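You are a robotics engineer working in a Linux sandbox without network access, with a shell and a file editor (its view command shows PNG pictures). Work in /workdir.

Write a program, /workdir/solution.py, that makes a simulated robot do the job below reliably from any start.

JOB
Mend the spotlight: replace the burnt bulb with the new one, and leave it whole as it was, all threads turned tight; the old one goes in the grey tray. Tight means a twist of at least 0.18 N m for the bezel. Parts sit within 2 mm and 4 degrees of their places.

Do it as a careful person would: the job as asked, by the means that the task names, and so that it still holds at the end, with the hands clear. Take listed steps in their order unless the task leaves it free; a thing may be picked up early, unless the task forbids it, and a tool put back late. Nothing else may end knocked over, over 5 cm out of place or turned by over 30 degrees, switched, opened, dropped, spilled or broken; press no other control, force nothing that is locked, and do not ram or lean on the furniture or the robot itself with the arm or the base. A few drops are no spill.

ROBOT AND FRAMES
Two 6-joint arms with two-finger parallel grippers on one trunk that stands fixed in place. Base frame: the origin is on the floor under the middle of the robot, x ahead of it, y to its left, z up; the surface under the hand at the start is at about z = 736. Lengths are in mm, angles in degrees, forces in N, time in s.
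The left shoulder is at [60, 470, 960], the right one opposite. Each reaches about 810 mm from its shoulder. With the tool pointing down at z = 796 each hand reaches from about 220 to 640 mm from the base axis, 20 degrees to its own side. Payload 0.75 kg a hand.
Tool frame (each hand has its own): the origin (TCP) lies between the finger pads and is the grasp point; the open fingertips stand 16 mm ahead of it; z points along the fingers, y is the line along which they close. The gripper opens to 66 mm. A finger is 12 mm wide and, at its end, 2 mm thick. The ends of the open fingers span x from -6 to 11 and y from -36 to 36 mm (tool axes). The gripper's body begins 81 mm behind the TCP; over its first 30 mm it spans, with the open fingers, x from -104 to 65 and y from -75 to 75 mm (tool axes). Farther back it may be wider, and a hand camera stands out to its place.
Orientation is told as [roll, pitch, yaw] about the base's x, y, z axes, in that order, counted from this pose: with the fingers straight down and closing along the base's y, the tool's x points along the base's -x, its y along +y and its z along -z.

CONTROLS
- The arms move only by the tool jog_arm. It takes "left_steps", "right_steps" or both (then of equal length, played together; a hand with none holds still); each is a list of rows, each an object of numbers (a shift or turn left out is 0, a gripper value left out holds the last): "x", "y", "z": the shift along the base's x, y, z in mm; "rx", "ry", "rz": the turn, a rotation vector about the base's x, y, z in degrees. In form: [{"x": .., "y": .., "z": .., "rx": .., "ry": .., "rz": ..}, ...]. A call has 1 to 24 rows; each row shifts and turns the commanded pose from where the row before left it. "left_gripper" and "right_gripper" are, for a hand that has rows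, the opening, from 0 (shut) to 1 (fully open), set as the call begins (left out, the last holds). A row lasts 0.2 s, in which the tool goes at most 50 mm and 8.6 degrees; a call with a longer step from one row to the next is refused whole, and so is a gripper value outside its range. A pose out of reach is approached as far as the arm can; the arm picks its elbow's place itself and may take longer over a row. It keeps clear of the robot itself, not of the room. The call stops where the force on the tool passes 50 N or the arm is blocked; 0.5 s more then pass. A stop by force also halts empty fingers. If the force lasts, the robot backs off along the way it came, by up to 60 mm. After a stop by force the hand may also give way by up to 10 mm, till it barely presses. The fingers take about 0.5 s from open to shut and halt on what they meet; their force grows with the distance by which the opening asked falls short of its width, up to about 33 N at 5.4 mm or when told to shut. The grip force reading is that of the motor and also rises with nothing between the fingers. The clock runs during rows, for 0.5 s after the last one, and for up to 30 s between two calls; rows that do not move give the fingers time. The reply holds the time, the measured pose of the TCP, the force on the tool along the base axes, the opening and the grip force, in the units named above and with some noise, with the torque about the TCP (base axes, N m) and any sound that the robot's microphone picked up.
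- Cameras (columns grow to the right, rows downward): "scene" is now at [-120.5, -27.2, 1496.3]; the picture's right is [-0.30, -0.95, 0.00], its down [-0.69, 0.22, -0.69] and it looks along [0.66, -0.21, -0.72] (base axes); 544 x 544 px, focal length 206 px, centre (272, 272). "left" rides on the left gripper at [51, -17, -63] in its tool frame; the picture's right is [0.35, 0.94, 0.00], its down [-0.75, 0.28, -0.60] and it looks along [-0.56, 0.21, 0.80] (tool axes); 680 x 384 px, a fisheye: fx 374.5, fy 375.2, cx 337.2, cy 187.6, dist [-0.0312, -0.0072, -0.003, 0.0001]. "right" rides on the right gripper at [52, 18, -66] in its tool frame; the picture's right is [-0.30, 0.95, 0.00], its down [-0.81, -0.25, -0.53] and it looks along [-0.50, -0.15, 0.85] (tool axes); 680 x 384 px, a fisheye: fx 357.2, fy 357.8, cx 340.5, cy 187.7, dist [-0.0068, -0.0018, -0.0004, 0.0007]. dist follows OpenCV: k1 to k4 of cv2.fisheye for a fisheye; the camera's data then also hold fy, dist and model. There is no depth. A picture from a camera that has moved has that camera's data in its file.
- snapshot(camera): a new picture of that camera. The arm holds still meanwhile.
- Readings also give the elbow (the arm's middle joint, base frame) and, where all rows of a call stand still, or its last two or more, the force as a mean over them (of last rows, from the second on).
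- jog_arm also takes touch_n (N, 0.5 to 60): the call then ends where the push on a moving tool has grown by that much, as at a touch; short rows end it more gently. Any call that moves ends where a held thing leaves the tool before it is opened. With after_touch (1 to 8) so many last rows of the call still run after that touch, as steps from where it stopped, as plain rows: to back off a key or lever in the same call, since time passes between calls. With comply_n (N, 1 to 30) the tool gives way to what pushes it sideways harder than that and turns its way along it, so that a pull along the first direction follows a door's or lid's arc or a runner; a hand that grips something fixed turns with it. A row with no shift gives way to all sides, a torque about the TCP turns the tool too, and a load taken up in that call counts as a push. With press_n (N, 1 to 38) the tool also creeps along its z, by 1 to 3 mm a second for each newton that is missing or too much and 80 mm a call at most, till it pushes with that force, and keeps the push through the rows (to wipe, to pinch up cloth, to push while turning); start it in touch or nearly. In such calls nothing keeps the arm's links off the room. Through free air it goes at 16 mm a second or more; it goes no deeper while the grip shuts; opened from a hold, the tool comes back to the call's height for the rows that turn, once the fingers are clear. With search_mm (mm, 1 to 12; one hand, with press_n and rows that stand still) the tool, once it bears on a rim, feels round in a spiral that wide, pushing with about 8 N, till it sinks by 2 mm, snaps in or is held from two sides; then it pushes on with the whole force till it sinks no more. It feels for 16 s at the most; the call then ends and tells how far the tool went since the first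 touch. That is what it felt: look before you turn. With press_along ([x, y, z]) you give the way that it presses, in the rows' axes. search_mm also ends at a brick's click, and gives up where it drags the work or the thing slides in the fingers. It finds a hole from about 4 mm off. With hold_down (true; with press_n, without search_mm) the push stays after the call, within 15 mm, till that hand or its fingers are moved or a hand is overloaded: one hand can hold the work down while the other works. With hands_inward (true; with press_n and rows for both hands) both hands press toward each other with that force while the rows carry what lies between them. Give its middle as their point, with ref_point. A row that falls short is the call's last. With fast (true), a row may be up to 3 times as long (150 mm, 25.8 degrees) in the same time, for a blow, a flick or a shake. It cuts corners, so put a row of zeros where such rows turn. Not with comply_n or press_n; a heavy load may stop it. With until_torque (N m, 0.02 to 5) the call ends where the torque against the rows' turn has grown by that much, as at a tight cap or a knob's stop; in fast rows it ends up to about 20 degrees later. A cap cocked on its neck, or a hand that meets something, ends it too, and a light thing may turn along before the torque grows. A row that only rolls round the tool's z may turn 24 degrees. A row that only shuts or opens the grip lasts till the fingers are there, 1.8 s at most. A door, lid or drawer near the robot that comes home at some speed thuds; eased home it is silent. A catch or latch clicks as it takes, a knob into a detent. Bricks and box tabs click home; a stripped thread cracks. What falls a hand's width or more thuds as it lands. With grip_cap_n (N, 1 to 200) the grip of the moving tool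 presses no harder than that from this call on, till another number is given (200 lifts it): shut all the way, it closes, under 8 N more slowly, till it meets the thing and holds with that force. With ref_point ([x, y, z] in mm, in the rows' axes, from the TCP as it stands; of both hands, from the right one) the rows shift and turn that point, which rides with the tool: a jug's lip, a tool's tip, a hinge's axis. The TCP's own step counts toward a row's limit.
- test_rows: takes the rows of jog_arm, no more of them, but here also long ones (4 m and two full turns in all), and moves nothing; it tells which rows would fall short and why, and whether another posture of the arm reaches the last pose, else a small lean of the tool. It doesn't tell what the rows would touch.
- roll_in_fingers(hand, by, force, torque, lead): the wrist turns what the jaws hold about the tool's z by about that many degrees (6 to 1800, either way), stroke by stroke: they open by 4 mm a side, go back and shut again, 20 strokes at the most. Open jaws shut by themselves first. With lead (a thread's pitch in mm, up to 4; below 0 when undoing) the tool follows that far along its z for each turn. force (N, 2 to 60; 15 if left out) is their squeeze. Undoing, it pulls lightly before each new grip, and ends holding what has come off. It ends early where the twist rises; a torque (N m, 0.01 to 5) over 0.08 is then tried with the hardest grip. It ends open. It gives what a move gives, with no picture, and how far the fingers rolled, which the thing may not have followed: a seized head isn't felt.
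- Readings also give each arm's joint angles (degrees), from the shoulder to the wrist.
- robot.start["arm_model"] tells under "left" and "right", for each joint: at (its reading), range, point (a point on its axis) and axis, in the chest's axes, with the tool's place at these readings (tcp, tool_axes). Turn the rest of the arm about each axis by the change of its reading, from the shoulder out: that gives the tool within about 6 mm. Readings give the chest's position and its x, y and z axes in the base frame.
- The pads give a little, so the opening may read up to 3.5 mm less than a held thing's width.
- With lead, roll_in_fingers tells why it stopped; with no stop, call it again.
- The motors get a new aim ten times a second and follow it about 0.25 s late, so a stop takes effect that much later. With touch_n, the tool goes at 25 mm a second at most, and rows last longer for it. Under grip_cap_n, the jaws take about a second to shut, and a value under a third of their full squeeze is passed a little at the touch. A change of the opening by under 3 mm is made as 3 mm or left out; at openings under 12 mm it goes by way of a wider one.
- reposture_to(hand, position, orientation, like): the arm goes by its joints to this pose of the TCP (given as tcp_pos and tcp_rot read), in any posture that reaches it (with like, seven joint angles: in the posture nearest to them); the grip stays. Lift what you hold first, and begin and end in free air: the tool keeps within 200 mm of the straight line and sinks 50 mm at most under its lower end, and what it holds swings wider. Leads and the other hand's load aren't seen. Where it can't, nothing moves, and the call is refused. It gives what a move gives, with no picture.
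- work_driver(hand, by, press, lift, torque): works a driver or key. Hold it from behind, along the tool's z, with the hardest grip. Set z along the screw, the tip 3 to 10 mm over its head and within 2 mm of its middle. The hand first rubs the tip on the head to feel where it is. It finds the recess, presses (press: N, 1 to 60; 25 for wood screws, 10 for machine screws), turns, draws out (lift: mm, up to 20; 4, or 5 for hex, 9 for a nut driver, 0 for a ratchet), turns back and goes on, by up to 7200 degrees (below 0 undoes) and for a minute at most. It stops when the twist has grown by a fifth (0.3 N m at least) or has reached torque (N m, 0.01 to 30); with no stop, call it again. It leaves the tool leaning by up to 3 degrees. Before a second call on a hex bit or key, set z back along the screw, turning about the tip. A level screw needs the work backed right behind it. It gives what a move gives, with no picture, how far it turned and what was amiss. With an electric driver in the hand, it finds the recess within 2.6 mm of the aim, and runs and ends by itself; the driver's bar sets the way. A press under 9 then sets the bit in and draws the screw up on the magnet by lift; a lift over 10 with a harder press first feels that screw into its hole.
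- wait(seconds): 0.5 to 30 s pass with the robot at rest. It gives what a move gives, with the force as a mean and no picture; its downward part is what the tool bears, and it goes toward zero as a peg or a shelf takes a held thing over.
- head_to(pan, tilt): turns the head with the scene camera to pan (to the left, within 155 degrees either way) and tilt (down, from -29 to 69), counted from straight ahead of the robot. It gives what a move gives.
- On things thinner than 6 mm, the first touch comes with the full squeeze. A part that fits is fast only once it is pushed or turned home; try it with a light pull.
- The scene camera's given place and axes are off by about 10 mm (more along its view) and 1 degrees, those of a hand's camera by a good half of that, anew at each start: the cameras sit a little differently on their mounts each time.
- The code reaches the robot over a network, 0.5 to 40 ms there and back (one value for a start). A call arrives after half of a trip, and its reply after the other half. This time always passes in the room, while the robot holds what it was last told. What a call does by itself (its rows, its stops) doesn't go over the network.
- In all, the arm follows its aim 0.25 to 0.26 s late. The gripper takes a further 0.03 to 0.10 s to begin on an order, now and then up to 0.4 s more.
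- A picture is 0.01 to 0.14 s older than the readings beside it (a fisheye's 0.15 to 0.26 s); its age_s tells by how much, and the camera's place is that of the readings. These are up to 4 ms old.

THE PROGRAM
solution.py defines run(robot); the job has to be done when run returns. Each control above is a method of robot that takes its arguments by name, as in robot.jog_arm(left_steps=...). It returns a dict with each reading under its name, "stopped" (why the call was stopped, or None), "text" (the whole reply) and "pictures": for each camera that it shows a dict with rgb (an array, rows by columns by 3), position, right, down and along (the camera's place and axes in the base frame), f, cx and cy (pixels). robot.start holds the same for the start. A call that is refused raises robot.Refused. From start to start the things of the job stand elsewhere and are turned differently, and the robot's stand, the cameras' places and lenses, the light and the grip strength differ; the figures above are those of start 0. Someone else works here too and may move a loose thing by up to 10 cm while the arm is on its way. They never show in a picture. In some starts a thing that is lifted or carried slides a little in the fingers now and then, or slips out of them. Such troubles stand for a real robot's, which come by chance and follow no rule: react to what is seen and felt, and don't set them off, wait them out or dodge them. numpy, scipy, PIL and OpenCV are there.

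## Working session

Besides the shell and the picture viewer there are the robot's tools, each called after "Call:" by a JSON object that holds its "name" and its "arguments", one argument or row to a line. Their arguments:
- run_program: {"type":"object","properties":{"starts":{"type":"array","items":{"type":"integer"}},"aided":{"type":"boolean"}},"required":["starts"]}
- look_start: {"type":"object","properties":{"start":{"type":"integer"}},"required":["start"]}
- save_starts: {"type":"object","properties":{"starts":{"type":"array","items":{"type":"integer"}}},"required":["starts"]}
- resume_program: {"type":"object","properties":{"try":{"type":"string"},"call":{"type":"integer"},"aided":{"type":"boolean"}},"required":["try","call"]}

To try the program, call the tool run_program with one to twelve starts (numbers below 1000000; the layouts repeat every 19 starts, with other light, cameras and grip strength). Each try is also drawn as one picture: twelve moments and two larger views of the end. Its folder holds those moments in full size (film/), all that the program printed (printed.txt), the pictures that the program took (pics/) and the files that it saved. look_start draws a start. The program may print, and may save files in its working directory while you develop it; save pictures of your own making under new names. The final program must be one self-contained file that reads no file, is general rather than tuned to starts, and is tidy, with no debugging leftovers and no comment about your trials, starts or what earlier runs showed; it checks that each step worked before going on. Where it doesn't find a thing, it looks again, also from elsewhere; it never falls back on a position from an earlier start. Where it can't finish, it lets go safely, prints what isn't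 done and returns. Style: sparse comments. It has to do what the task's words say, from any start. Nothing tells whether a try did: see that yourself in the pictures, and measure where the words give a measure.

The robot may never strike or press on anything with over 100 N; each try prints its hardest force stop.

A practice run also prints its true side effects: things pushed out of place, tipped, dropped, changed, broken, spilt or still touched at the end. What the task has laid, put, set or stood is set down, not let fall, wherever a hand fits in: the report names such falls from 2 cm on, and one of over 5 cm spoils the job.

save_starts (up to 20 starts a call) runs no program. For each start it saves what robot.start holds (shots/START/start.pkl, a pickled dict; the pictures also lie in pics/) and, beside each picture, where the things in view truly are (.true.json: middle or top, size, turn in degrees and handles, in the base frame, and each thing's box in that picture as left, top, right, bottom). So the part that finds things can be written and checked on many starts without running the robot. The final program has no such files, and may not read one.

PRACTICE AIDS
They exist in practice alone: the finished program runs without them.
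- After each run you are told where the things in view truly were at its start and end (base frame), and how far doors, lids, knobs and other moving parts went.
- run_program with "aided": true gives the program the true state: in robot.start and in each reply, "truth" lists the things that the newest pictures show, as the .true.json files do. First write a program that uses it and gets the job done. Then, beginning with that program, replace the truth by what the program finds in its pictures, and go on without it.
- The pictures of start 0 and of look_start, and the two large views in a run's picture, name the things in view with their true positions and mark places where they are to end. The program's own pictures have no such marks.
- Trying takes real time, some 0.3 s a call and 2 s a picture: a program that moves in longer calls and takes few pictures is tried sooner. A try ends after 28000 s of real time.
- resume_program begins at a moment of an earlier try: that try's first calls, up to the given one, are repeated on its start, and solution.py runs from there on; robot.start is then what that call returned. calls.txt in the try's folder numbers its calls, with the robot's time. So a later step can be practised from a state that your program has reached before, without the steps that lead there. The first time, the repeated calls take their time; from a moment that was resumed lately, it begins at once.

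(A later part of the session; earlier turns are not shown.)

View /workdir/runs/041_start318/film.png

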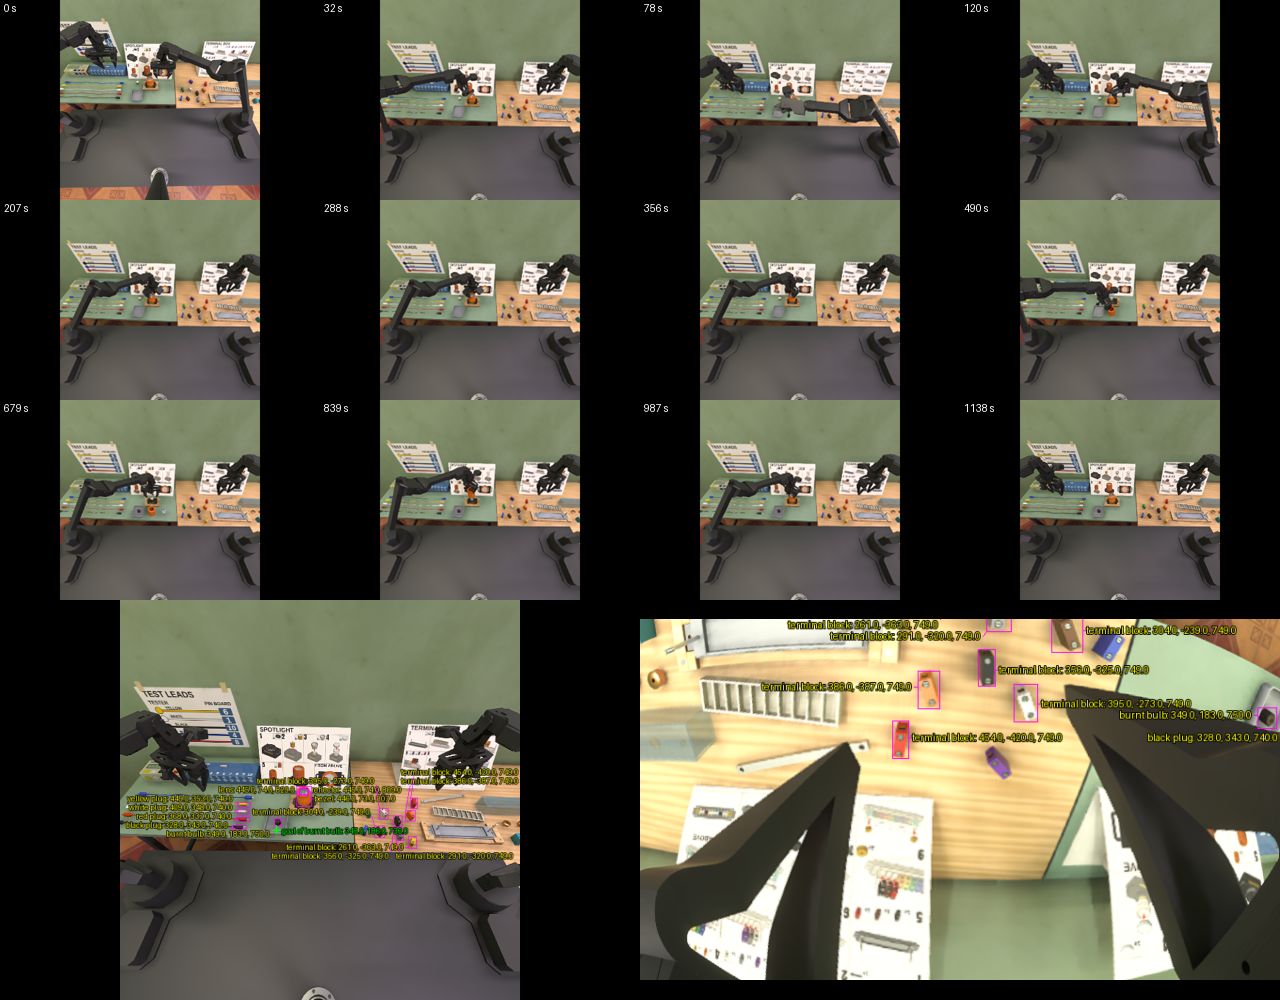

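```bash
cd /workdir; ls runs/041_start318; grep -n -i "left the tool" runs/041_start318/calls.txt | cut -c1-400; tail -5 runs/041_start318/calls.txt | cut -c1-400; sed -n 420,900p solution.py
```

```text
calls.txt
film
film.png
pics
printed.txt
solution.py
714 1130.2 s snapshot
715 1131.4 s jog_arm
716 1132.2 s reposture_to
717 1136.7 s jog_arm
718 1137.6 s reposture_to
        u, v = found[i][0][a], found[j][0][nearest[a]]
        agree = cv2.findEssentialMat(u[:, :2] / u[:, 2:], v[:, :2] / v[:, 2:], np.eye(3), cv2.RANSAC, 0.999, 0.004)[1]
        if agree is not None and agree.sum() >= 14:
            a = a[agree.ravel() > 0]
            links.append(np.c_[a + first[i], nearest[a] + first[j]])
    if len(links) < len(pictures):
        raise Trouble("the pictures have too little in common to calibrate the arm")
    links = np.vstack(links)
    graph = sparse.coo_matrix((np.ones(len(links)), links.T), (first[-1], first[-1]))
    track = sparse.csgraph.connected_components(graph, directed=False)[1]
    keep = np.bincount(track)[track] >= 3
    view = np.repeat(np.arange(len(found)), np.diff(first))
    return view[keep], np.unique(track[keep], return_inverse=True)[1], np.vstack([rays for rays, _ in found])[keep]


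def calibrate(arm, pictures):
    """Finds the joints' zero errors and the camera's mount by bundle adjustment; gives the points seen."""
    mount = arm.given_mount
    spread = np.array([0.05, 1.0, 1.0, 4.0, 4.0, 4.0, 6.0, 6.0, 6.0, 0.5, 0.5, 0.5])
    by_fingers, information, dark = fit_fingers(pictures, mount, spread[6:])
    view, track, sights = match_features(pictures, ndimage.binary_dilation(dark, iterations=8))
    gather = sparse.coo_matrix((np.ones(len(track)), (track, np.arange(len(track))))).tocsr()
    total = lambda each: (gather @ each.reshape(len(track), -1)).reshape((-1,) + each.shape[1:])
    x, points = np.r_[np.zeros(6), by_fingers], None
    for tolerance in np.maximum(30 * 0.8 ** np.arange(32), 0.6):
        arm.offset, arm.mount = x[:6].copy(), (mount[0] + x[6:9], turn(x[9:]) @ mount[1])
        shifts, turns = np.zeros((2, len(pictures), 12, 3))
        for i, picture in enumerate(pictures):
            picture.locate()
            J = arm.chain(picture.q + arm.offset)[2]
            turns[i, :6], turns[i, 9:] = np.radians(J[3:].T), np.radians(picture.tool.T)
            shifts[i, :6], shifts[i, 6:9] = J[:3].T + np.cross(turns[i, :6], picture.place - picture.tcp), picture.tool.T
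        eyes = np.array([p.place for p in pictures])[view]
        rays = np.einsum("nij,nj->ni", np.array([p.axes for p in pictures])[view], sights)
        if points is None:
            across = np.eye(3) - 0.995 * rays[:, :, None] * rays[:, None]
            points = np.linalg.solve(total(across), total(across @ (eyes + 300 * rays)[..., None]))[..., 0]
        toward, far = unit(points[track] - eyes), norm(points[track] - eyes)
        error = 360 * (toward - rays)
        weight = (0.3 / (tolerance ** 2 + norm(error) ** 2) * (norm(error) < 8 * tolerance))[:, None, None]
        by_point = 360 * (np.eye(3) - toward[:, :, None] * toward[:, None]) / far[:, None, None]
        by_x = -shifts[view] @ by_point - 360 * np.cross(turns[view], rays[:, None])
        inverse = np.linalg.inv(total(weight * by_point @ by_point) + 1e-4 / tolerance ** 2 * np.eye(3))
        mixed, pull = total(weight * by_x @ by_point), total(weight * by_point @ error[..., None])
        H = np.einsum("nik,njk->ij", weight * by_x, by_x) - np.einsum("nik,njk->ij", mixed @ inverse, mixed) + np.diag(spread ** -2)
        g = np.einsum("nik,nk->i", weight * by_x, error) - (mixed @ inverse @ pull).sum(0)[:, 0] + x / spread ** 2
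        H[6:, 6:] += information
        g[6:] += information @ (x[6:] - by_fingers)
        step = -np.linalg.solve(H, g)
        x += step
        points -= np.clip((inverse @ (pull + (step @ mixed)[..., None]))[..., 0], -60, 60)
    good = total(1.0 * (norm(error) < 1.2))
    if good.sum() < 400 or np.median(norm(error)) > 1.5:
        raise Trouble("the arm's calibration did not settle")
    return points[(good >= 3) & (np.trace(inverse, axis1=1, axis2=2) < 40)]


def align(arm, points, mark, known_points, known_mark):
    """Shifts and turns the arm's frame so that what it saw lies on what the other arm saw; gives the turn."""
    tree = spatial.cKDTree(known_points - known_mark)
    yaw = max(np.arange(-4, 4.05, 0.1), key=lambda a: np.exp(-tree.query((points - mark) @ turn(a * UP).T)[0] ** 2 / 9).sum())
    arm.offset[0] += yaw * arm.axes[0, 2]
    arm.origin = known_mark - arm.shoulder - turn(yaw * UP) @ (mark - arm.shoulder)
    return turn(yaw * UP)



class Shape:
    """A turned part: its section, the rims that show as edges and the walls that show in outline.

    Flats draw it out into a box with round corners.
    """

    CELL = 0.25

    def __init__(self, section, rims, walls=(), flats=(0, 0)):
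        self.section, self.flats = np.array(section, float), np.r_[flats, 0.0]
        self.rims, self.walls = np.array(rims, float), np.array(walls, float).reshape(-1, 2, 2)
        self.radius, self.height = np.vstack([self.section, self.rims]).max(0)
        mirrored = np.vstack([self.section, self.section[::-1] * [-1, 1]]) + [self.radius + 1, 1]
        filled = np.zeros((mirrored.max(0)[::-1] / self.CELL).astype(int) + 5, np.uint8)
        for half in np.split(mirrored, 2):
            cv2.fillPoly(filled, [np.round(half / self.CELL).astype(np.int32)], 1)
        self.filled = cv2.erode(filled, np.ones((5, 5), np.uint8)) > 0
        self.rim_edges = np.hstack([self.ring(*rim) for rim in self.rims])
        sides = zip(self.section, np.roll(self.section, 1, 0))
        profile = np.vstack([np.linspace(a, b, int(norm(a - b) / 8) + 1, endpoint=False) for a, b in sides] + [self.rims])
        self.skin = np.vstack([self.ring(*at)[0] for at in np.unique(profile, axis=0)])

    def ring(self, radius, z):
        out = heading(np.arange(0.5, 361))
        line = max(radius, 0.1) * out + np.sign(out) * self.flats + z * UP
        run = np.r_[0, np.cumsum(norm(np.diff(line, axis=0)))]
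        at = np.linspace(0, run[-1], int(12 + run[-1] / 4), endpoint=False)
        index = np.searchsorted(run, at, "right") - 1
        tangents = unit(line[index + 1] - line[index])
        return line[index] + (at - run[index])[:, None] * tangents, tangents

    def holds(self, points):
        out = norm(np.maximum(np.abs(points[..., :2]) - self.flats[:2], 0))
        row = np.clip((points[..., 2] + 1) / self.CELL + 0.5, 0, len(self.filled) - 1)
        column = np.minimum((out + self.radius + 1) / self.CELL + 0.5, self.filled.shape[1] - 1)
        return self.filled[row.astype(int), column.astype(int)]

    def edges(self, eye):
        edges = [self.rim_edges]
        for (r0, z0), (r1, z1) in self.walls:
            grazing = (r0 + (eye[2] - z0) * (r1 - r0) / (z1 - z0)) / (norm(eye[:2]) + 1e-9)
            count = int(abs(z1 - z0) / 3) + 1
            for side in (-1, 1) if abs(grazing) < 0.9 else ():
                out = heading(bearing_of(eye) + side * np.degrees(np.arccos(grazing)))
                along = (r1 - r0) * out + (z1 - z0) * UP
                points = r0 * out + z0 * UP + (np.arange(count)[:, None] + 0.5) / count * along
                edges.append((points, np.tile(unit(along), (count, 1))))
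        return np.hstack(edges)


class Solid:
    """A shape at a place: the middle of its foot, its size and its axes."""

    def __init__(self, shape, foot, scale, frame=LEVEL):
        self.shape, self.foot, self.scale, self.frame = shape, np.array(foot, float), scale * np.ones(3), frame
        self.radius, self.height, self.axis = shape.radius * self.scale[0], shape.height * self.scale[2], frame[:, 2]
        self.middle, self.tilt = self.at(shape.height / 2), angle(self.axis, UP)
        self.bulk = np.hypot(self.radius + norm(self.scale * shape.flats), self.height / 2)
        self.quarters, self.match, self.shown = round(self.tilt / 90), 0.0, 0

    def at(self, level):
        return self.foot + level * self.scale[2] * self.axis

    def moved(self, shift, R=LEVEL):
        return Solid(self.shape, shift + R @ self.foot, self.scale, R @ self.frame)

    def turned(self, R):
        return self.moved(self.middle - R @ self.middle, R)

    def seen_from(self, p, R):
        return self.moved(-R.T @ p, R.T)

    def local(self, points):
        return (points - self.foot) @ self.frame / self.scale

    def skin(self):
        return self.foot + self.scale * self.shape.skin @ self.frame.T

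    def lowest(self):
        return self.skin()[:, 2].min()

    def distance(self, points):
        """From the upright hull of the shape; below zero inside it."""
        local = self.local(points)
        beyond = np.abs(local[..., :2]) - self.shape.flats[:2]
        out = norm(np.maximum(beyond, 0)) + np.minimum(beyond.max(-1), 0) - self.shape.radius
        return self.scale[0] * np.maximum(out, np.abs(local[..., 2] - self.shape.height / 2) - self.shape.height / 2)

    def hides(self, points, eye):
        steps = np.r_[0.8:8:0.8, 8:70:1.6, 70:160:5]
        return self.shape.holds(self.local(points[:, None] + steps[:, None] * unit(eye - points)[:, None])).any(1)

    def edges(self, picture, others=(), anywhere=False):
        """Points on the edges that the camera can see, with their directions."""
        points, tangents = self.shape.edges(self.local(picture.place))
        points, tangents = self.foot + self.scale * points @ self.frame.T, tangents @ self.frame.T
        toward = unit(picture.place - self.middle)
        seen = np.ones(len(points), bool) if anywhere else picture.shows(points)
        for solid in (self, *others):
            if norm(np.cross(solid.middle - self.middle, toward)) < solid.bulk + self.bulk:
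                seen[seen] = ~solid.hides(points[seen], picture.place)
        return points[seen], tangents[seen]


def across(picture, points, tangents):
    pixels = picture.project(points)
    return pixels, unit(picture.project(points + 0.1 * tangents) - pixels)[..., ::-1] * [1, -1]


@functools.lru_cache(32)
def grain(picture, blur):
    """The direction of the picture's edges as a doubled angle, spread over some pixels."""
    gx, gy = (cv2.Sobel(picture.soft, -1, dx, 1 - dx) / 8 for dx in (1, 0))
    xx, yy, xy = (gx * gx).sum(2), (gy * gy).sum(2), (gx * gy).sum(2)
    doubled = np.dstack([xx - yy, 2 * xy]) / (xx + yy + 40)[..., None]
    return cv2.GaussianBlur(doubled, (0, 0), blur) * np.float32(np.hypot(1, blur / 1.6))


def outline_scores(solid, pictures, shifts, slack, others):
    """How well the solid's edges lie on the pictures' edges at each shift."""
    total, count, whole = np.zeros(len(shifts)), np.zeros(len(shifts)), 1.0
    for picture in pictures:
        points, tangents = solid.edges(picture, others, anywhere=True)
        n = across(picture, points, tangents)[1]
        moved = points + shifts[:, None]
        seen = picture.shows(moved)
        blur = max(0.7, round(2 * slack * picture.focal[0] / norm(solid.middle - picture.place)) / 2)
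        fits = sample(grain(picture, blur), picture.project(moved)) * np.c_[n[:, 0] ** 2 - n[:, 1] ** 2, 2 * n[:, 0] * n[:, 1]]
        total += (np.minimum(fits.sum(-1), 1) * seen).sum(1)
        count += seen.sum(1)
        whole = max(whole, len(points))
    return total / (count + 0.3 * whole)


def peaks(scores, places, count, apart):
    """The indices of the best scores whose places lie apart."""
    scores, best = scores.astype(float), []
    while len(best) < count and np.isfinite(scores).any():
        best.append(scores.argmax())
        scores[norm(places - places[best[-1]]) < apart] = -np.inf
    return best


def lattice(reach, step):
    return step * np.array(list(itertools.product(*[np.arange(-int(r / step), int(r / step) + 1) for r in reach])), float)


def nearest_edges(picture, pixels, normals, reach):
    """For each pixel the offset of the likeliest edge along its normal, and how clear it is."""
    steps = np.arange(-np.ceil(reach) - 1.5, np.ceil(reach) + 1.51, 0.5)
    line, side = pixels[:, None] + steps[:, None] * normals[:, None], (normals[:, ::-1] * [1.5, -1.5])[:, None]
    left, right = sample(picture.soft, line + side), sample(picture.soft, line - side)
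    colours = (left + right + sample(picture.soft, line)) / 3
    strength, steps = norm(colours[:, 2:] - colours[:, :-2]), steps[2:-2]
    before, here, after = strength[:, :-2], strength[:, 1:-1], strength[:, 2:]
    peak = (here >= before) & (here > after) & (here > 0.6 * norm(left - right)[:, 2:-2])
    clear = peak * here ** 2 / (here ** 2 + 12)
    best = (clear * here ** 0.3 * np.exp(-(steps / reach) ** 2)).argmax(1)
    b, h, a, clear = (v[np.arange(len(best)), best] for v in (before, here, after, clear))
    return steps[best] + np.clip(0.25 * (a - b) / np.maximum(2 * h - a - b, 1e-6), -0.25, 0.25), clear


def refine(solid, pictures, shift, swing=(0, 0, 0), size=0.0, others=(), slack=2.5):
    """Pulls the solid onto the pictures' edges; shift, swing and size tell how freely."""
    spread = np.r_[shift, swing, [size] * 3] + 1e-5
    done = np.zeros(9)
    for reach in np.r_[slack, np.geomspace(slack, 0.6, 6), 0.6]:
        H, g, hits, count = np.diag(spread ** -2), -done / spread ** 2, 0.0, 0
        for picture in pictures:
            points, tangents = solid.edges(picture, others)
            if len(points) < 5:
                continue
            pixels, normals = across(picture, points, tangents)
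            span = max(2.0, reach * picture.focal[0] / norm(solid.middle - picture.place))
            off, clear = nearest_edges(picture, pixels, normals, span)
            slope = np.array([np.sum((picture.project(points + d) - pixels) * normals, 1) for d in 0.1 * np.eye(3)]).T * 10
            J = np.c_[slope, np.radians(np.cross(points - solid.middle, slope)), solid.scale * solid.local(points) * (slope @ solid.frame)]
            weight = clear / (1 + (off / (0.6 * span)) ** 2) ** 2 / span ** 2
            H, g = H + J.T * weight @ J, g + J.T * weight @ off
            hits, count = hits + np.sum(clear * np.exp(-(off / (0.8 * span)) ** 2)), count + len(points)
        step = np.linalg.solve(H, g)
        done += step
        solid = Solid(solid.shape, solid.foot + step[:3], solid.scale * (1 + step[6:]), solid.frame).turned(turn(step[3:6]))
    solid.match, solid.shown = hits / (count + 8), count
    return solid


def best_of(fits):
    return max(fits, key=lambda solid: solid.match)


def fit(guesses, pictures, reach, swing=(0, 0, 0), size=0.0, others=(), step=2.0, tries=4):
    """Finds a solid within reach of one of the guesses."""
    shifts, starts = lattice(reach, step), []
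    for guess in guesses:
        scores = outline_scores(guess, pictures, shifts, step / 2, others)
        starts += [(scores[i], guess.moved(shifts[i])) for i in peaks(scores, shifts, tries, 1.5 * step)]
    starts.sort(key=lambda start: -start[0])
    fits = [refine(start, pictures, reach, swing, size, others, max(2.5, step)) for _, start in starts[:tries]]
    if step > 3:
        fits.append(fit([best_of(fits)], pictures, np.minimum(reach, 4), swing, size, others, tries=tries))
    return best_of(fits)


BEZEL = Shape([(23.5, 0), (27.6, 0), (27.5, 60), (25.6, 63), (19.4, 63), (19.4, 58.6), (23.5, 58.6)],
              [(23.5, 0), (27.6, 0), (27.5, 60), (25.6, 63), (19.4, 63), (19.4, 58.6)], [(27.6, 0), (27.5, 60)])
BULB = Shape([(0, 0), (10.5, 0), (11.9, 1.3), (11.9, 20.2), (9.9, 22.2), (0, 22.2)],
             [(11.9, 1.3), (11.9, 20.2), (9.9, 22.2)], [(11.9, 1.3), (11.9, 20.2)])
REFLECTOR = Shape([(13, 0), (16, 0), (16, 8), (21.8, 20.6), (21.9, 32), (18.7, 32), (18.7, 24), (4.7, 8.7), (13, 6)],
                  [(16, 0), (21.8, 20.6), (21.9, 32), (18.7, 32), (21.9, 39.6), (4.7, 8.7)],
                  [(16, 0), (16, 8), (16, 8), (21.8, 20.6), (21.8, 20.6), (21.9, 39.6)])
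NECK = Shape([(0, 0), (23.2, 0), (23.2, 7.6), (21.5, 9.4), (13.7, 9.4), (12.3, 8), (12.3, 1.5), (0, 1.5)],
             [(23.2, 0), (21.5, 9.4), (13.7, 9.4), (12.3, 8), (12.3, 1.5)])
BODY = Shape([(0, 0), (6, 0), (6, 35), (3, 37.9), (0, 37.9)], [(6, 35)], flats=(34, 19))
BOARD = Shape([(0, 0), (1, 0), (1, 21), (0, 21)], [(1, 0), (1, 21)], flats=(61.2, 42.3))
TRAY = Shape([(0, 0), (7, 0), (10, 4), (10, 25), (7.3, 25), (7.3, 4), (0, 4)], [(8.5, 1.5), (10, 24.5), (7.3, 25), (7.3, 4)], flats=(40, 33))


def hues(picture, low, high, saturation):
    hue, strength, value = cv2.split(cv2.cvtColor(picture.soft / 255, cv2.COLOR_RGB2HSV))
    return (hue > low) & (hue < high) & (strength > saturation) & (value > 0.2)


def orange(picture):
    return hues(picture, 10, 38, 0.64)


def gold(picture):
    return hues(picture, 38, 72, 0.42) & dark(picture, 0.85)


def dark(picture, share=0.45):
    value = picture.soft.max(2)
    return value < share * np.percentile(value, 75)


def busy(picture):
    level = np.log(picture.soft + 25)
    return np.hypot(cv2.Sobel(level, -1, 1, 0), cv2.Sobel(level, -1, 0, 1)).max(2) > 0.2


def tones(picture):
    """Greenness, warmth and brightness of each pixel on a log scale."""
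    return np.log(cv2.GaussianBlur(picture.soft, (0, 0), 1.2) + 10) @ np.float32([[-0.5, 1, 0], [1, 0, 1], [-0.5, -1, 0]])


def best_views(pictures, solid, count=5):
    skin = solid.skin()[::7]
    worth = {p: p.shows(skin).mean() ** 3 / norm(p.place - solid.middle) for p in pictures if p.shows(skin).mean() > 0.4}
    return sorted(worth, key=worth.get, reverse=True)[:count]


def votes(tint, pictures, places, radius):
    """How much of a ball at each place shows this tint, over the pictures that show it."""
    total, count = 0.0, 0.0
    for picture in pictures:
        seen = picture.shows(places)
        if seen.any():
            blur = 0.5 * radius * picture.focal[0] / np.median(norm(places[seen] - picture.place))
            total = total + seen * sample(cv2.GaussianBlur(np.float32(tint(picture)), (0, 0), blur), picture.project(places))
        count = count + seen
    return total / (count + 0.7)


def top_is_white(bulb, pictures, others):
    """Above zero if the bulb's white end shows where its top is thought to be, below zero if at its foot."""
    total = 0.0
    for picture in pictures:
        toward = unit(picture.place - bulb.middle) @ bulb.axis
        face = bulb.at(BULB.height * (toward > 0)) + 7 * heading(np.arange(0, 360, 30)) @ bulb.frame.T
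        shown = picture.shows(face) & ~np.any([solid.hides(face, picture.place) for solid in others], 0)
        total += toward ** 3 * shown @ (0.5 - sample(np.float32(hues(picture, 15, 85, 0.52)), picture.project(face)))
    return total


def inner_wall(picture, pixels):
    """The share of these pixels of the bezel's opening that show its wall and not the lens."""
    return sample(np.float32(hues(picture, 0, 45, 0.6) | dark(picture, 0.3)), pixels).mean()


def spot_lamp(picture):
    """The lamp's rough place in a scene picture: orange on a dark body on the green table."""
    places = np.array([480, 0, TABLE_ABOUT]) + lattice((220, 400, 0), 4)
    share = lambda tint, around: np.mean([votes(tint, [picture], places + step, 10) for step in around], 0) * 1.7
    green = lambda p: hues(p, 65, 215, 0.05) & ~dark(p, 0.65)
    scores = share(orange, [[-25, 0, 55], [-25, 0, 80], [-10, 18, 70], [-10, -18, 70]])
    scores *= np.minimum(share(dark, [[0, 38, 33]]), share(dark, [[0, -38, 33]])) + 0.1
    scores *= share(green, np.vstack([r * heading(np.arange(80, 281, 20)) for r in (100, 140)])) ** 2
    return places[scores.argmax()] if scores.max() > 0.04 else None


def back_plane(points, lamp):
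    """A point and the normal of the leaflet that leans behind the lamp."""
    points = points[(points[:, 2] > lamp[2] + 20) & (points[:, 0] > lamp[0] + 40) & (norm(points - lamp) < 400)]
    if len(points) < 20:
        raise Trouble("the room behind the lamp was not made out")
    a, b, c = np.random.default_rng(0).choice(points, (3, 500))
    normals = unit(np.cross(b - a, c - a))
    close = (np.abs(points @ normals.T - np.sum(a * normals, 1)) < 4) & (np.abs(normals[:, 0]) > 0.6)
    points = points[close[:, close.sum(0).argmax()]]
    normal = np.linalg.svd(points - points.mean(0), full_matrices=False)[2][2]
    return points.mean(0), -np.sign(normal[0]) * normal


class Bench:
    """The table round the lamp: where it is bare, and what stands about on it."""

    CELL = 3.0

    def __init__(self, pictures, points, lamp):
        self.height = lamp[2]
        self.back, self.normal = back_plane(points, lamp)
        ring, self.colour = lamp + np.vstack([r * heading(np.arange(70, 291, 5)) for r in (90, 110, 130, 150)]), {}
        for arm in {p.arm for p in pictures}:
            seen = np.vstack([sample(tones(p), p.project(ring))[p.shows(ring)] for p in pictures if p.arm is arm])
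            self.colour[arm] = np.median(seen[seen[:, 2] <= max(GLARE, np.percentile(seen[:, 2], 40))], 0)
        self.cells = lamp + self.CELL * np.mgrid[-110:111, -170:171, :1][..., 0].transpose(1, 2, 0)
        shown = np.array([p.shows(self.cells) for p in pictures])
        plain = np.sum(shown & [sample(np.float32(self.plain(p)), p.project(self.cells)) > 0.5 for p in pictures], 0)
        bare = (plain >= 0.7 + 0.25 * shown.sum(0)) & ((self.cells - self.back) @ self.normal > 3)
        patches = ndimage.label(ndimage.binary_opening(bare, iterations=2))[0]
        specks = ndimage.label((patches == 0) | ~np.isin(patches, patches[norm(self.cells - lamp) < 110]))[0]
        self.bare = (specks == 0) | (np.bincount(specks.ravel())[specks] < 6)
        hull = cv2.convexHull(np.argwhere(self.bare)[:, ::-1].astype(np.int32))
        self.top = cv2.fillConvexPoly(np.zeros(self.bare.shape, np.uint8), hull, 1) > 0
        self.margin = self.CELL * ndimage.distance_transform_edt(self.bare)
        self.clutter = np.zeros((0, 3))

    def plain(self, picture):
        tone = tones(picture)
        green, warm, bright = cv2.split(tone - self.colour[picture.arm])
        return ((np.abs(green) < 0.07) | (tone[..., 2] > GLARE)) & (np.abs(warm) < 0.14) & (bright > -0.6) & ~busy(picture)

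    def grey(self, picture):
        tone = tones(picture)
        green, warm, bright = cv2.split(tone - self.colour[picture.arm])
        return (green < -0.04) & (np.abs(warm) < 0.15) & (bright > -0.8) & (tone[..., 2] < GLARE)

    def note_clutter(self, known):
        """Takes for an obstacle all that is not bare table, the air before its edge or a known solid."""
        air = (np.cumsum(self.top, 0) < 3) & self.top.any(0)
        taken = ~self.bare & ~air & np.all([solid.distance(self.cells + 10 * UP) > 25 for solid in known], 0)
        border = self.cells[taken & ~ndimage.binary_erosion(taken, border_value=1)][::2]
        tops = self.cells[::5, ::5] + np.where(taken[::5, ::5, None], 40, -5) * UP
        side = unit(np.cross(self.normal, UP))
        leaflet = self.back + lattice((450, 220, 0), 12) @ [side, np.cross(side, self.normal), self.normal]
        self.clutter = np.vstack([border + 10 * UP, border + 25 * UP, border + 40 * UP, *tops, leaflet[leaflet[:, 2] > self.height]])


GAZE = np.array([-0.5, 0.0, 0.866])
# Views round the lamp: the aim's offset in x and y, the tool's yaw, lean and roll, and the distance.
SURVEY = [(-40, 130, 20, -5, 0, 260), (20, 20, -10, 30, 10, 330), (40, 0, -55, 25, -10, 330), (0, 0, -65, 5, 10, 230),
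          (-60, -80, -60, 10, -8, 260), (20, -30, -30, 25, -12, 310), (20, 0, 15, 20, -10, 290), (0, 0, 10, 0, -15, 220),
          (-70, 0, -10, -15, -10, 230), (30, 40, -20, 10, 12, 250), (0, 0, -35, 15, 0, 240)]
PACE = np.array([1.8, 1.8, 2.5, 6, 6, 7])
SHOULDER = 37.9
TRAY_FLOOR = 4.0
# Ways to screw: the tool's lean and half of the stroke that goes with it.
STROKES = [(0, 85), (6, 65), (10, 55), (15, 50), (22, 45)]
TIGHT = 0.65
# How the fingers may lean against the axis of a part that is upright, lying or upside down.
LEANS = (8, 0, 15, -8, 22, -15, 29, -22, 36), (59, -59, 52, -52, 66, -66, 90, -90, 110, -110), (149, -149, 142, -142, 156, -156)
# A part that is being turned up is set down so far short of its rest, and rocks into it.
ROCK = 28.0


class Thing:
    """A thing of the job. A part is pinched at a level, so deep in the fingers, and enters its seat so far."""

    def __init__(self, name, solid, tint, sure, pinch=0.0, depth=0.0, seat=0.0, entry=0.0):
        self.name, self.solid, self.tint, self.sure = name, solid, tint, sure
        self.pinch, self.depth, self.seat, self.entry = pinch, depth, seat, entry * solid.scale[2]
        self.opening = min(OPEN, 2 * solid.radius + 14)
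        self.overlap = solid.height - pinch * solid.scale[2] + depth

    def is_at(self, found, doubt=0.0):
        """Takes a fitted solid for the thing if it matches well enough."""
        if found.match > (0.29 if found.quarters == 1 else self.sure) + doubt:
            self.solid = found
        return self.solid is found

    def fills(self, width):
        return abs(width + 1.2 - 2 * self.solid.radius) < 3.5

    def resting(self, place, tilt=0.0, yaw=0.0):
        solid = Solid(self.solid.shape, np.zeros(3), self.solid.scale, turn(yaw * UP) @ turn([0, tilt, 0]))
        return solid.moved(place - np.r_[solid.middle[:2], solid.lowest()])

    def in_hand(self, lean):
        """The part in tool axes when the fingers lean so against its axis."""
        solid = self.resting(np.zeros(3)).turned(facing(0, lean).T)
        level = np.interp(abs(lean), (45, 135), (self.pinch, solid.shape.height - self.pinch))
        depth = self.depth + 2 * (45 < abs(lean) < 135)
        return solid.moved([3.3, 0, TIP - depth] - solid.at(level))


def hand_gap(arm, local, width):
    """How far the hand keeps from these points, given in tool axes."""
    x, y, back = local[:, 0], np.abs(local[:, 1]), TIP - local[:, 2]
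    out = y - width / 2
    fingers = np.max([-back, back - 100, np.abs(x - 3.3) - 5 - 0.21 * back, -out, 0.92 * (out - 1.6 - 0.43 * back)], 0)
    body = np.max([TIP + 81 - back, x - 65, -104 - x, y - 75], 0)
    return np.min([fingers, body, norm(local - arm.mount[0]) - 22])


def joint_path(corners):
    return [q for a, b in zip(corners, corners[1:]) for q in np.linspace(a, b, 2 + int(np.max(np.abs(b - a) / PACE)))[1:]]


def viewpoint(arm, target, R, distance):
    return target - R @ (distance * GAZE + arm.mount[0] * [1, 0, 1])


class Job:
```

```bash
cd /workdir; sed -n 900,1220p solution.py
```

```text
class Job:
    def __init__(self, robot):
        self.robot = robot
        self.arms = [Arm(robot, "left"), Arm(robot, "right")]
        self.arm = self.part = self.held = self.source = self.bench = None
        self.things, self.fixed = [], []

    # Getting to know the table

    def rough_lamp(self):
        for pan in (0, 20, -20):
            self.robot.head_to(pan=pan, tilt=50)
            self.robot.wait(seconds=0.5)
            place = spot_lamp(Picture(self.robot.snapshot(camera="scene")["pictures"]["scene"]))
            if place is not None:
                return place
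        raise Failure("the lamp was not found")

    def survey(self, arm, lamp):
        """Calibrates the arm on views round the lamp; gives the pictures, the points seen and the bezel."""
        pictures = []
        for farther in (0, 40):
            for dx, dy, yaw, lean, roll, distance in SURVEY:
                R = facing(arm.hand * yaw, lean, arm.hand * roll)
                p = viewpoint(arm, lamp + [dx, arm.hand * dy, 70], R, distance + farther)
                q = arm.solve(arm.within_reach(np.r_[p[:2], max(p[2], lamp[2] + 170)], R), R)
                if q is not None:
                    arm.follow(joint_path([arm.q, q]), rest=2)
                    pictures.append(arm.snap())
            arm.park()
            try:
                points = calibrate(arm, pictures)
            except Trouble as trouble:
                print(trouble)
                continue
            guess = Solid(BEZEL, lamp + SHOULDER * UP, 1.0)
            shifts = lattice((90, 90, 0), 5)
            guess = guess.moved(shifts[votes(orange, pictures, guess.middle + shifts, 45).argmax()])
            bezel = fit([Solid(BEZEL, guess.foot, k) for k in (0.94, 1, 1.06)], best_views(pictures, guess), (16, 16, 20), size=0.03, step=4)
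            bezel = refine(bezel, pictures, (3, 3, 3), size=0.03)
            if bezel.match > 0.6:
                return pictures, points, bezel
        raise Failure(f"the {arm.side} hand's camera did not make out the lamp")

    def explore(self):
        for arm in self.arms:
            arm.park()
            arm.grip(OPEN)
        lamp = self.rough_lamp()
        self.arms.sort(key=lambda arm: norm(arm.shoulder - lamp))
        pictures, points, bezel = self.survey(self.arms[0], lamp)
        more_pictures, more_points, again = self.survey(self.arms[1], bezel.at(-SHOULDER))
        R = align(self.arms[1], more_points, again.middle, points, bezel.middle)
        for picture in more_pictures:
            picture.locate()
        pictures, points = pictures + more_pictures, np.vstack([points, (more_points - again.middle) @ R.T + bezel.middle])
        self.arms.sort(key=lambda arm: arm.stretch(bezel.foot, FINGERS_DOWN))

        size = np.mean([bezel.scale, again.scale])
        boards = [Solid(BOARD, bezel.at(-SHOULDER), size, turn([0, 0, yaw])) for yaw in range(0, 180, 6)]
        board = fit(boards, best_views(pictures, boards[0], 8), (2, 2, 3), (0, 0, 4), others=[bezel], step=3)
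        if board.match < 0.5:
            raise Failure("the lamp's board was not made out")
        self.fixed = [board, Solid(BODY, board.foot, size, board.frame)]
        self.neck = Solid(NECK, np.r_[bezel.foot[:2], board.at(SHOULDER)[2]], size)
        self.bench = Bench(pictures, points, board.foot)

        self.bezel = Thing("bezel", Solid(BEZEL, bezel.foot, size), orange, 0.5, pinch=50, depth=10, seat=5.5, entry=56)
        self.reflector = Thing("reflector", Solid(REFLECTOR, self.neck.at(17.4), size), busy, 0.35, pinch=30, depth=8, seat=17.4, entry=7)
        self.old = Thing("burnt bulb", Solid(BULB, self.neck.at(1.5), size), dark, 0.35, pinch=17.5, depth=5, seat=1.5, entry=8)
        self.new = Thing("new bulb", self.old.solid, gold, 0.45, pinch=17.5, depth=5, seat=1.5, entry=8)
        self.tray = Thing("scrap tray", Solid(TRAY, board.foot, 1.0), self.bench.grey, 0.4)
        self.things = [self.bezel, self.reflector, self.old]
        for thing in (self.tray, self.new):
            self.seek(thing, list(pictures))
            self.things.insert(-3, thing)
        self.bench.note_clutter(self.solids())

    # Looking

    def on_lamp(self, solid):
        return norm((solid.middle - self.neck.foot)[:2]) < 25

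    def solids(self, without=None):
        if self.part:
            self.part.solid = self.held.moved(*self.arm.pose())
        return self.fixed + [self.neck] + [thing.solid for thing in self.things if thing is not without]

    def look(self, point, aside=0.0, distance=200.0):
        arm, points = self.arm, self.obstacles()
        for farther, lean in itertools.product(range(0, 200, 20), (0, 10, -10, 20, -20, 30)):
            R = facing(arm.bearing(point) + aside, lean)
            wanted = viewpoint(arm, point, R, distance + farther)
            p = arm.within_reach(wanted, R)
            if norm(p - wanted) <= farther / 2 and arm.reaches(p, R) and self.gap(p, R, points) > 20:
                self.travel(p, R)
                break
        return arm.snap()

    def confirm(self, thing, pictures, rise=0.1):
        """Whether the pictures show the thing about where it is thought to be; notes its place."""
        found = fit([thing.solid], best_views(pictures, thing.solid), (6, 6, rise), (0, 0, 3), others=self.solids(thing), tries=3)
        return thing.is_at(found)

    def inspect(self, part, pictures):
        """Whether the pictures show the part on the lamp, seated or cocked; notes its place."""
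        others, seat = self.solids(part), self.seat_of(part)[0]
        seated = fit([seat, part.solid], pictures, (4, 4, 2), (3, 3, 0), others=others)
        tilts = turn([[0, 0, 0], *(tilt * heading(way) for tilt in (14, 30) for way in range(0, 360, 45))])
        guesses = [seat.turned(R).moved(height * UP) for R in tilts for height in np.arange(5, part.entry + 5, 16)]
        cocked = fit(guesses, pictures, (12, 12, 8), (8, 8, 0), others=others, step=4) if seated.match < 0.75 else seated
        likelier = cocked.match > seated.match + 0.08 and cocked.middle[2] > seat.middle[2]
        return likelier and part.is_at(cocked, 0.1) or part.is_at(seated)

    def likely_places(self, thing, pictures):
        """Where the thing's tint shows most: on the table and, for a part, also in the tray and on the board."""
        model, cells, floors = thing.resting(np.zeros(3)), self.bench.cells[self.bench.top], [(None, 0, 2)]
        if thing is not self.tray:
            floors = [(None, 0, 8), (self.tray.solid, TRAY_FLOOR, 2)] + [(solid, solid.height, 2) for solid in self.fixed]
        for floor, level, count in floors:
            places = cells[floor.distance(cells + 10 * UP) < 0] + level * UP if floor else cells
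            places = places[np.all([solid.distance(places + 8 * UP) > 5 for solid in self.solids(thing) if solid is not floor], 0)]
            yield from places[peaks(votes(thing.tint, pictures, places + model.middle, 0.7 * model.bulk), places, count, 1.5 * model.bulk)]

    def fit_standing(self, thing, pictures, place):
        guesses = [thing.resting(place, 0, yaw) for yaw in range(0, 180 if thing is self.tray else 1, 10)]
        found = fit(guesses, best_views(pictures, guesses[0]), (16, 16, 0.5), (0, 0, 8), others=self.solids(thing), step=4, tries=3)
        if thing is self.tray:
            guesses = [Solid(TRAY, found.foot, 1 + change, found.frame) for change in lattice((0.11, 0.11, 0), 0.035)]
            found = fit(guesses, best_views(pictures, found), (6, 6, 1), (0, 0, 3), 0.03, self.solids(thing))
        return found

    def fit_lying(self, part, pictures, place):
        guesses, others = [part.resting(place, 90, yaw) for yaw in range(0, 180, 15)], self.solids(part)
        views = best_views(pictures, guesses[0])
        found = fit(guesses, views, (15, 15, 1), (0, 0, 8), others=others, step=2.5, tries=6)
        return best_of(refine(way, views, (3, 3, 1), (0, 0, 8), others=others) for way in (found, found.turned(turn(180 * UP))))

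    def search(self, thing, pictures, fit_at):
        """Whether the pictures show the thing anywhere on the table; notes its place."""
        others = [solid for solid in self.solids(thing) if TRAY not in (solid.shape, thing.solid.shape)]

        def doubt(solid):
            overlaps = any(other.distance(solid.middle) < 5 for other in others)
            return 1.0 if overlaps else (0.12 if thing is self.old or solid.quarters else 0.03) + 12 / (solid.shown + 1)

        fits = [fit_at(thing, pictures, place) for place in self.likely_places(thing, pictures)]
        found = max(fits, key=lambda solid: solid.match - doubt(solid))
        return thing.is_at(found, doubt(found))

    def seek(self, thing, pictures):
        """Searches the pictures for the thing, and takes more from all round till it shows."""
        rounds = [(arm, side) for arm in ([self.arm] if self.part else self.arms) for side in (0, 1, -1)]
        while not self.search(thing, pictures, self.fit_standing):
            if not rounds:
                if thing in (self.old, self.new, self.bezel) and self.search(thing, pictures, self.fit_lying):
                    return
                raise Failure(f"the {thing.name} was not found")
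            arm, side = rounds.pop(0)
            self.use(arm)
            for dx, aside in ((-90, -40), (30, -20), (30, 30), (-90, 40)):
                pictures.append(self.look(self.fixed[0].foot + [dx, 140 * side, 0], aside, 260))

    def find(self, thing):
        """Looks where the thing is; gives the pictures taken."""
        if self.on_lamp(thing.solid):
            pictures = [self.look(thing.solid.middle, aside, 150) for aside in (-50, 0, 50)]
            if self.inspect(thing, pictures):
                return pictures
        else:
            pictures = []
            for aside, distance in ((0, 200), (45, 270), (-45, 270)):
                pictures.append(self.look(thing.solid.middle, aside, distance))
                if self.confirm(thing, pictures[-1:]):
                    return pictures
        self.seek(thing, pictures)
        return pictures

    def review(self, pictures):
        """Checks where all loose things are, as someone may have moved one."""
        for thing in self.things:
            if not self.on_lamp(thing.solid) and not self.confirm(thing, pictures):
                pictures = pictures + self.find(thing)

    def sight_lamp(self):
        pictures = [self.look(self.neck.at(15), aside, 130) for aside in (-40, 40)]
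        others = [solid for solid in self.solids() if solid is not self.neck]
        found = fit([self.neck], pictures, (3, 3, 1), others=others, step=1.5)
        if found.match > 0.3:
            self.neck = found
        for thing in self.things:
            if self.on_lamp(thing.solid):
                self.confirm(thing, pictures)

    # Moving

    def obstacles(self):
        skins = [solid.skin() for solid in self.solids(self.part)]
        return np.vstack([self.bench.clutter, *skins])

    def gap(self, p, R, points):
        local = (points - p) @ R
        return min(hand_gap(self.arm, local, self.arm.width), self.held.distance(local).min() if self.part else np.inf)

    def travel(self, p, R):
        """Goes up, over and down, high enough to clear everything."""
        arm, points = self.arm, self.obstacles()
        arm.anchor()
        ends = [arm.pose(), (p, R)]
        room = [self.gap(*end, points) - 1 for end in ends]

        def clear(at, axes, margin):
            return self.gap(at, axes, points) > min(margin, *(gap + 0.3 * norm(at - end[0]) for gap, end in zip(room, ends)))

        for margin, height in itertools.product((18, 10, 3), max(ends[0][0][2], p[2]) + np.arange(0, 200, 15)):
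            corners = [arm.q, *(arm.solve(arm.within_reach(np.r_[at[:2], height], axes), axes) for at, axes in ends), arm.solve(p, R)]
            if all(q is not None for q in corners) and all(clear(*arm.pose(q), margin) for q in joint_path(corners)):
                return arm.follow(joint_path(corners))
        raise Trouble(f"there is no clear way for the {arm.side} hand")

    def withdraw(self):
        self.travel(np.array([330, 330 * self.arm.hand, 1000]), facing(-20 * self.arm.hand))
        self.arm.park()

    def use(self, arm):
        if arm is not self.arm:
            self.withdraw()
            self.arm = arm

    # Carrying

    def stance(self, arm, part, held, solid):
        """The cost and tool axes of the best way to have the part, held so, at the place of the solid."""
        at_lamp, axis = self.on_lamp(solid), FINGERS_DOWN @ held.axis
        yaw, way, about, asides = arm.bearing(solid.foot), np.sign(solid.axis[2]) * UP, UP, range(-105, 106, 15)
        if solid.quarters == 1:
            way = np.sign(axis[0]) * LEVEL[0]
            yaw, about, asides = bearing_of(solid.axis) - bearing_of(way), solid.axis, range(-24, 25, 12)
        lean = turn_of(swing(axis, way))
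        if norm(lean) > 47:
            lean, asides = lean - ROCK * unit(lean), [] if at_lamp else asides
        points = np.vstack([self.bench.clutter] + [s.skin() for s in self.solids(part) if s in self.fixed or not (at_lamp and self.on_lamp(s))])
        points, rise, options = points[norm(points - solid.foot) < 320], (at_lamp * part.entry + 25) * UP, []
        for aside in asides:
            R = turn(aside * about) @ turn(yaw * UP) @ turn(lean) @ FINGERS_DOWN
            p = solid.middle - R @ held.middle
            if not any(arm.overreach(at, R) for at in (p, p + rise)):
                gap = hand_gap(arm, (points - p) @ R, part.opening)
                if gap > 2:
                    options.append((abs(aside) / 15 + max(0, 12 - gap) ** 2 / 3 + max(0, abs(arm.stretch(p, R) - 435) - 105) ** 2 / 200, p, R))
        for cost, p, R in sorted(options, key=lambda option: option[0]):
            if arm.reaches(p, R) and arm.reaches(p + rise, R):
                return cost, R
        return np.inf, None

    def plan(self, part, goals):
        """The best arm, hold, tool axes and goal for moving the part to one of the goals."""
        best = np.inf, None
        for arm, lean in itertools.product(self.arms, LEANS[part.solid.quarters]):
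            held = part.in_hand(lean)
            cost = abs(lean - 6) / 4 + 2 * (arm is not self.arm)
            if cost < best[0]:
                taking, R = self.stance(arm, part, held, part.solid)
                for rank, goal in enumerate(goals):
                    if cost + taking + rank < best[0]:
                        total = cost + taking + rank + self.stance(arm, part, held, goal)[0]
                        if total < best[0]:
                            best = total, (arm, held, R, goal)
        return best[1]

    def free_spots(self, part, near=None):
        cells = self.bench.cells.reshape(-1, 3)
        room = np.min([self.bench.margin.ravel()] + [solid.distance(cells + 10 * UP) for solid in self.solids(part)], 0) - part.solid.radius
        awkward = np.maximum(np.abs(norm((cells - self.arms[0].shoulder)[:, :2]) - 490) - 60, 0)
        scores = np.minimum(room, 45) - (0.08 * norm(cells - self.neck.foot) + 0.15 * awkward if near is None else 0.4 * norm(cells - near))
        return [part.resting(cells[index]) for index in peaks(np.where(room > 12, scores, -np.inf), cells, 5, 45)]

    def relay_spots(self, part):
        return self.free_spots(part, np.array([350, 0, self.bench.height]))

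    def tray_spots(self, part):
        return [part.resting(np.r_[self.tray.solid.foot[:2], self.bench.height + TRAY_FLOOR])]

    def seat_of(self, part):
        return [part.resting(self.neck.at(part.seat))]

    def is_aside(self, part):
        return not self.on_lamp(part.solid)

    def is_in_tray(self, part):
        return self.tray.solid.distance(part.solid.middle) < -4

    def is_seated(self, part):
        off = part.solid.foot - self.neck.at(part.seat)
        return norm(off[:2]) < 3.5 and abs(off[2]) < 2.5 and part.solid.tilt < 6

    def is_on_thread(self, part):
        return part is self.bezel and self.on_lamp(part.solid) and self.bezel_gap() < 11

    def fetch(self, part, goals):
        """Picks the part up in a way that suits a goal, or else a place where it can be gripped anew; gives that place."""
        plan = self.plan(part, goals(part)) or self.plan(part, self.relay_spots(part))
        if plan is None and part.solid.quarters:
            plan = self.plan(part, [part.resting(spot.foot, 90, 180) for spot in self.relay_spots(part)])
        if plan is None:
            raise Failure(f"the {part.name} is out of reach")
        arm, held, R, goal = plan
        self.use(arm)
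        if self.on_lamp(goal):
            self.sight_lamp()
            goal = goals(part)[0]
        self.pick(part, held, R)
        return goal

    def pick(self, part, held, R):
        arm = self.arm
        grasp = lambda: part.solid.at(part.pinch) - R @ held.at(part.pinch)
        self.travel(grasp() + (part.overlap + 18) * UP, R)
        if not self.confirm(part, [arm.snap()]):
            raise Trouble(f"the {part.name} is not where it was")
```

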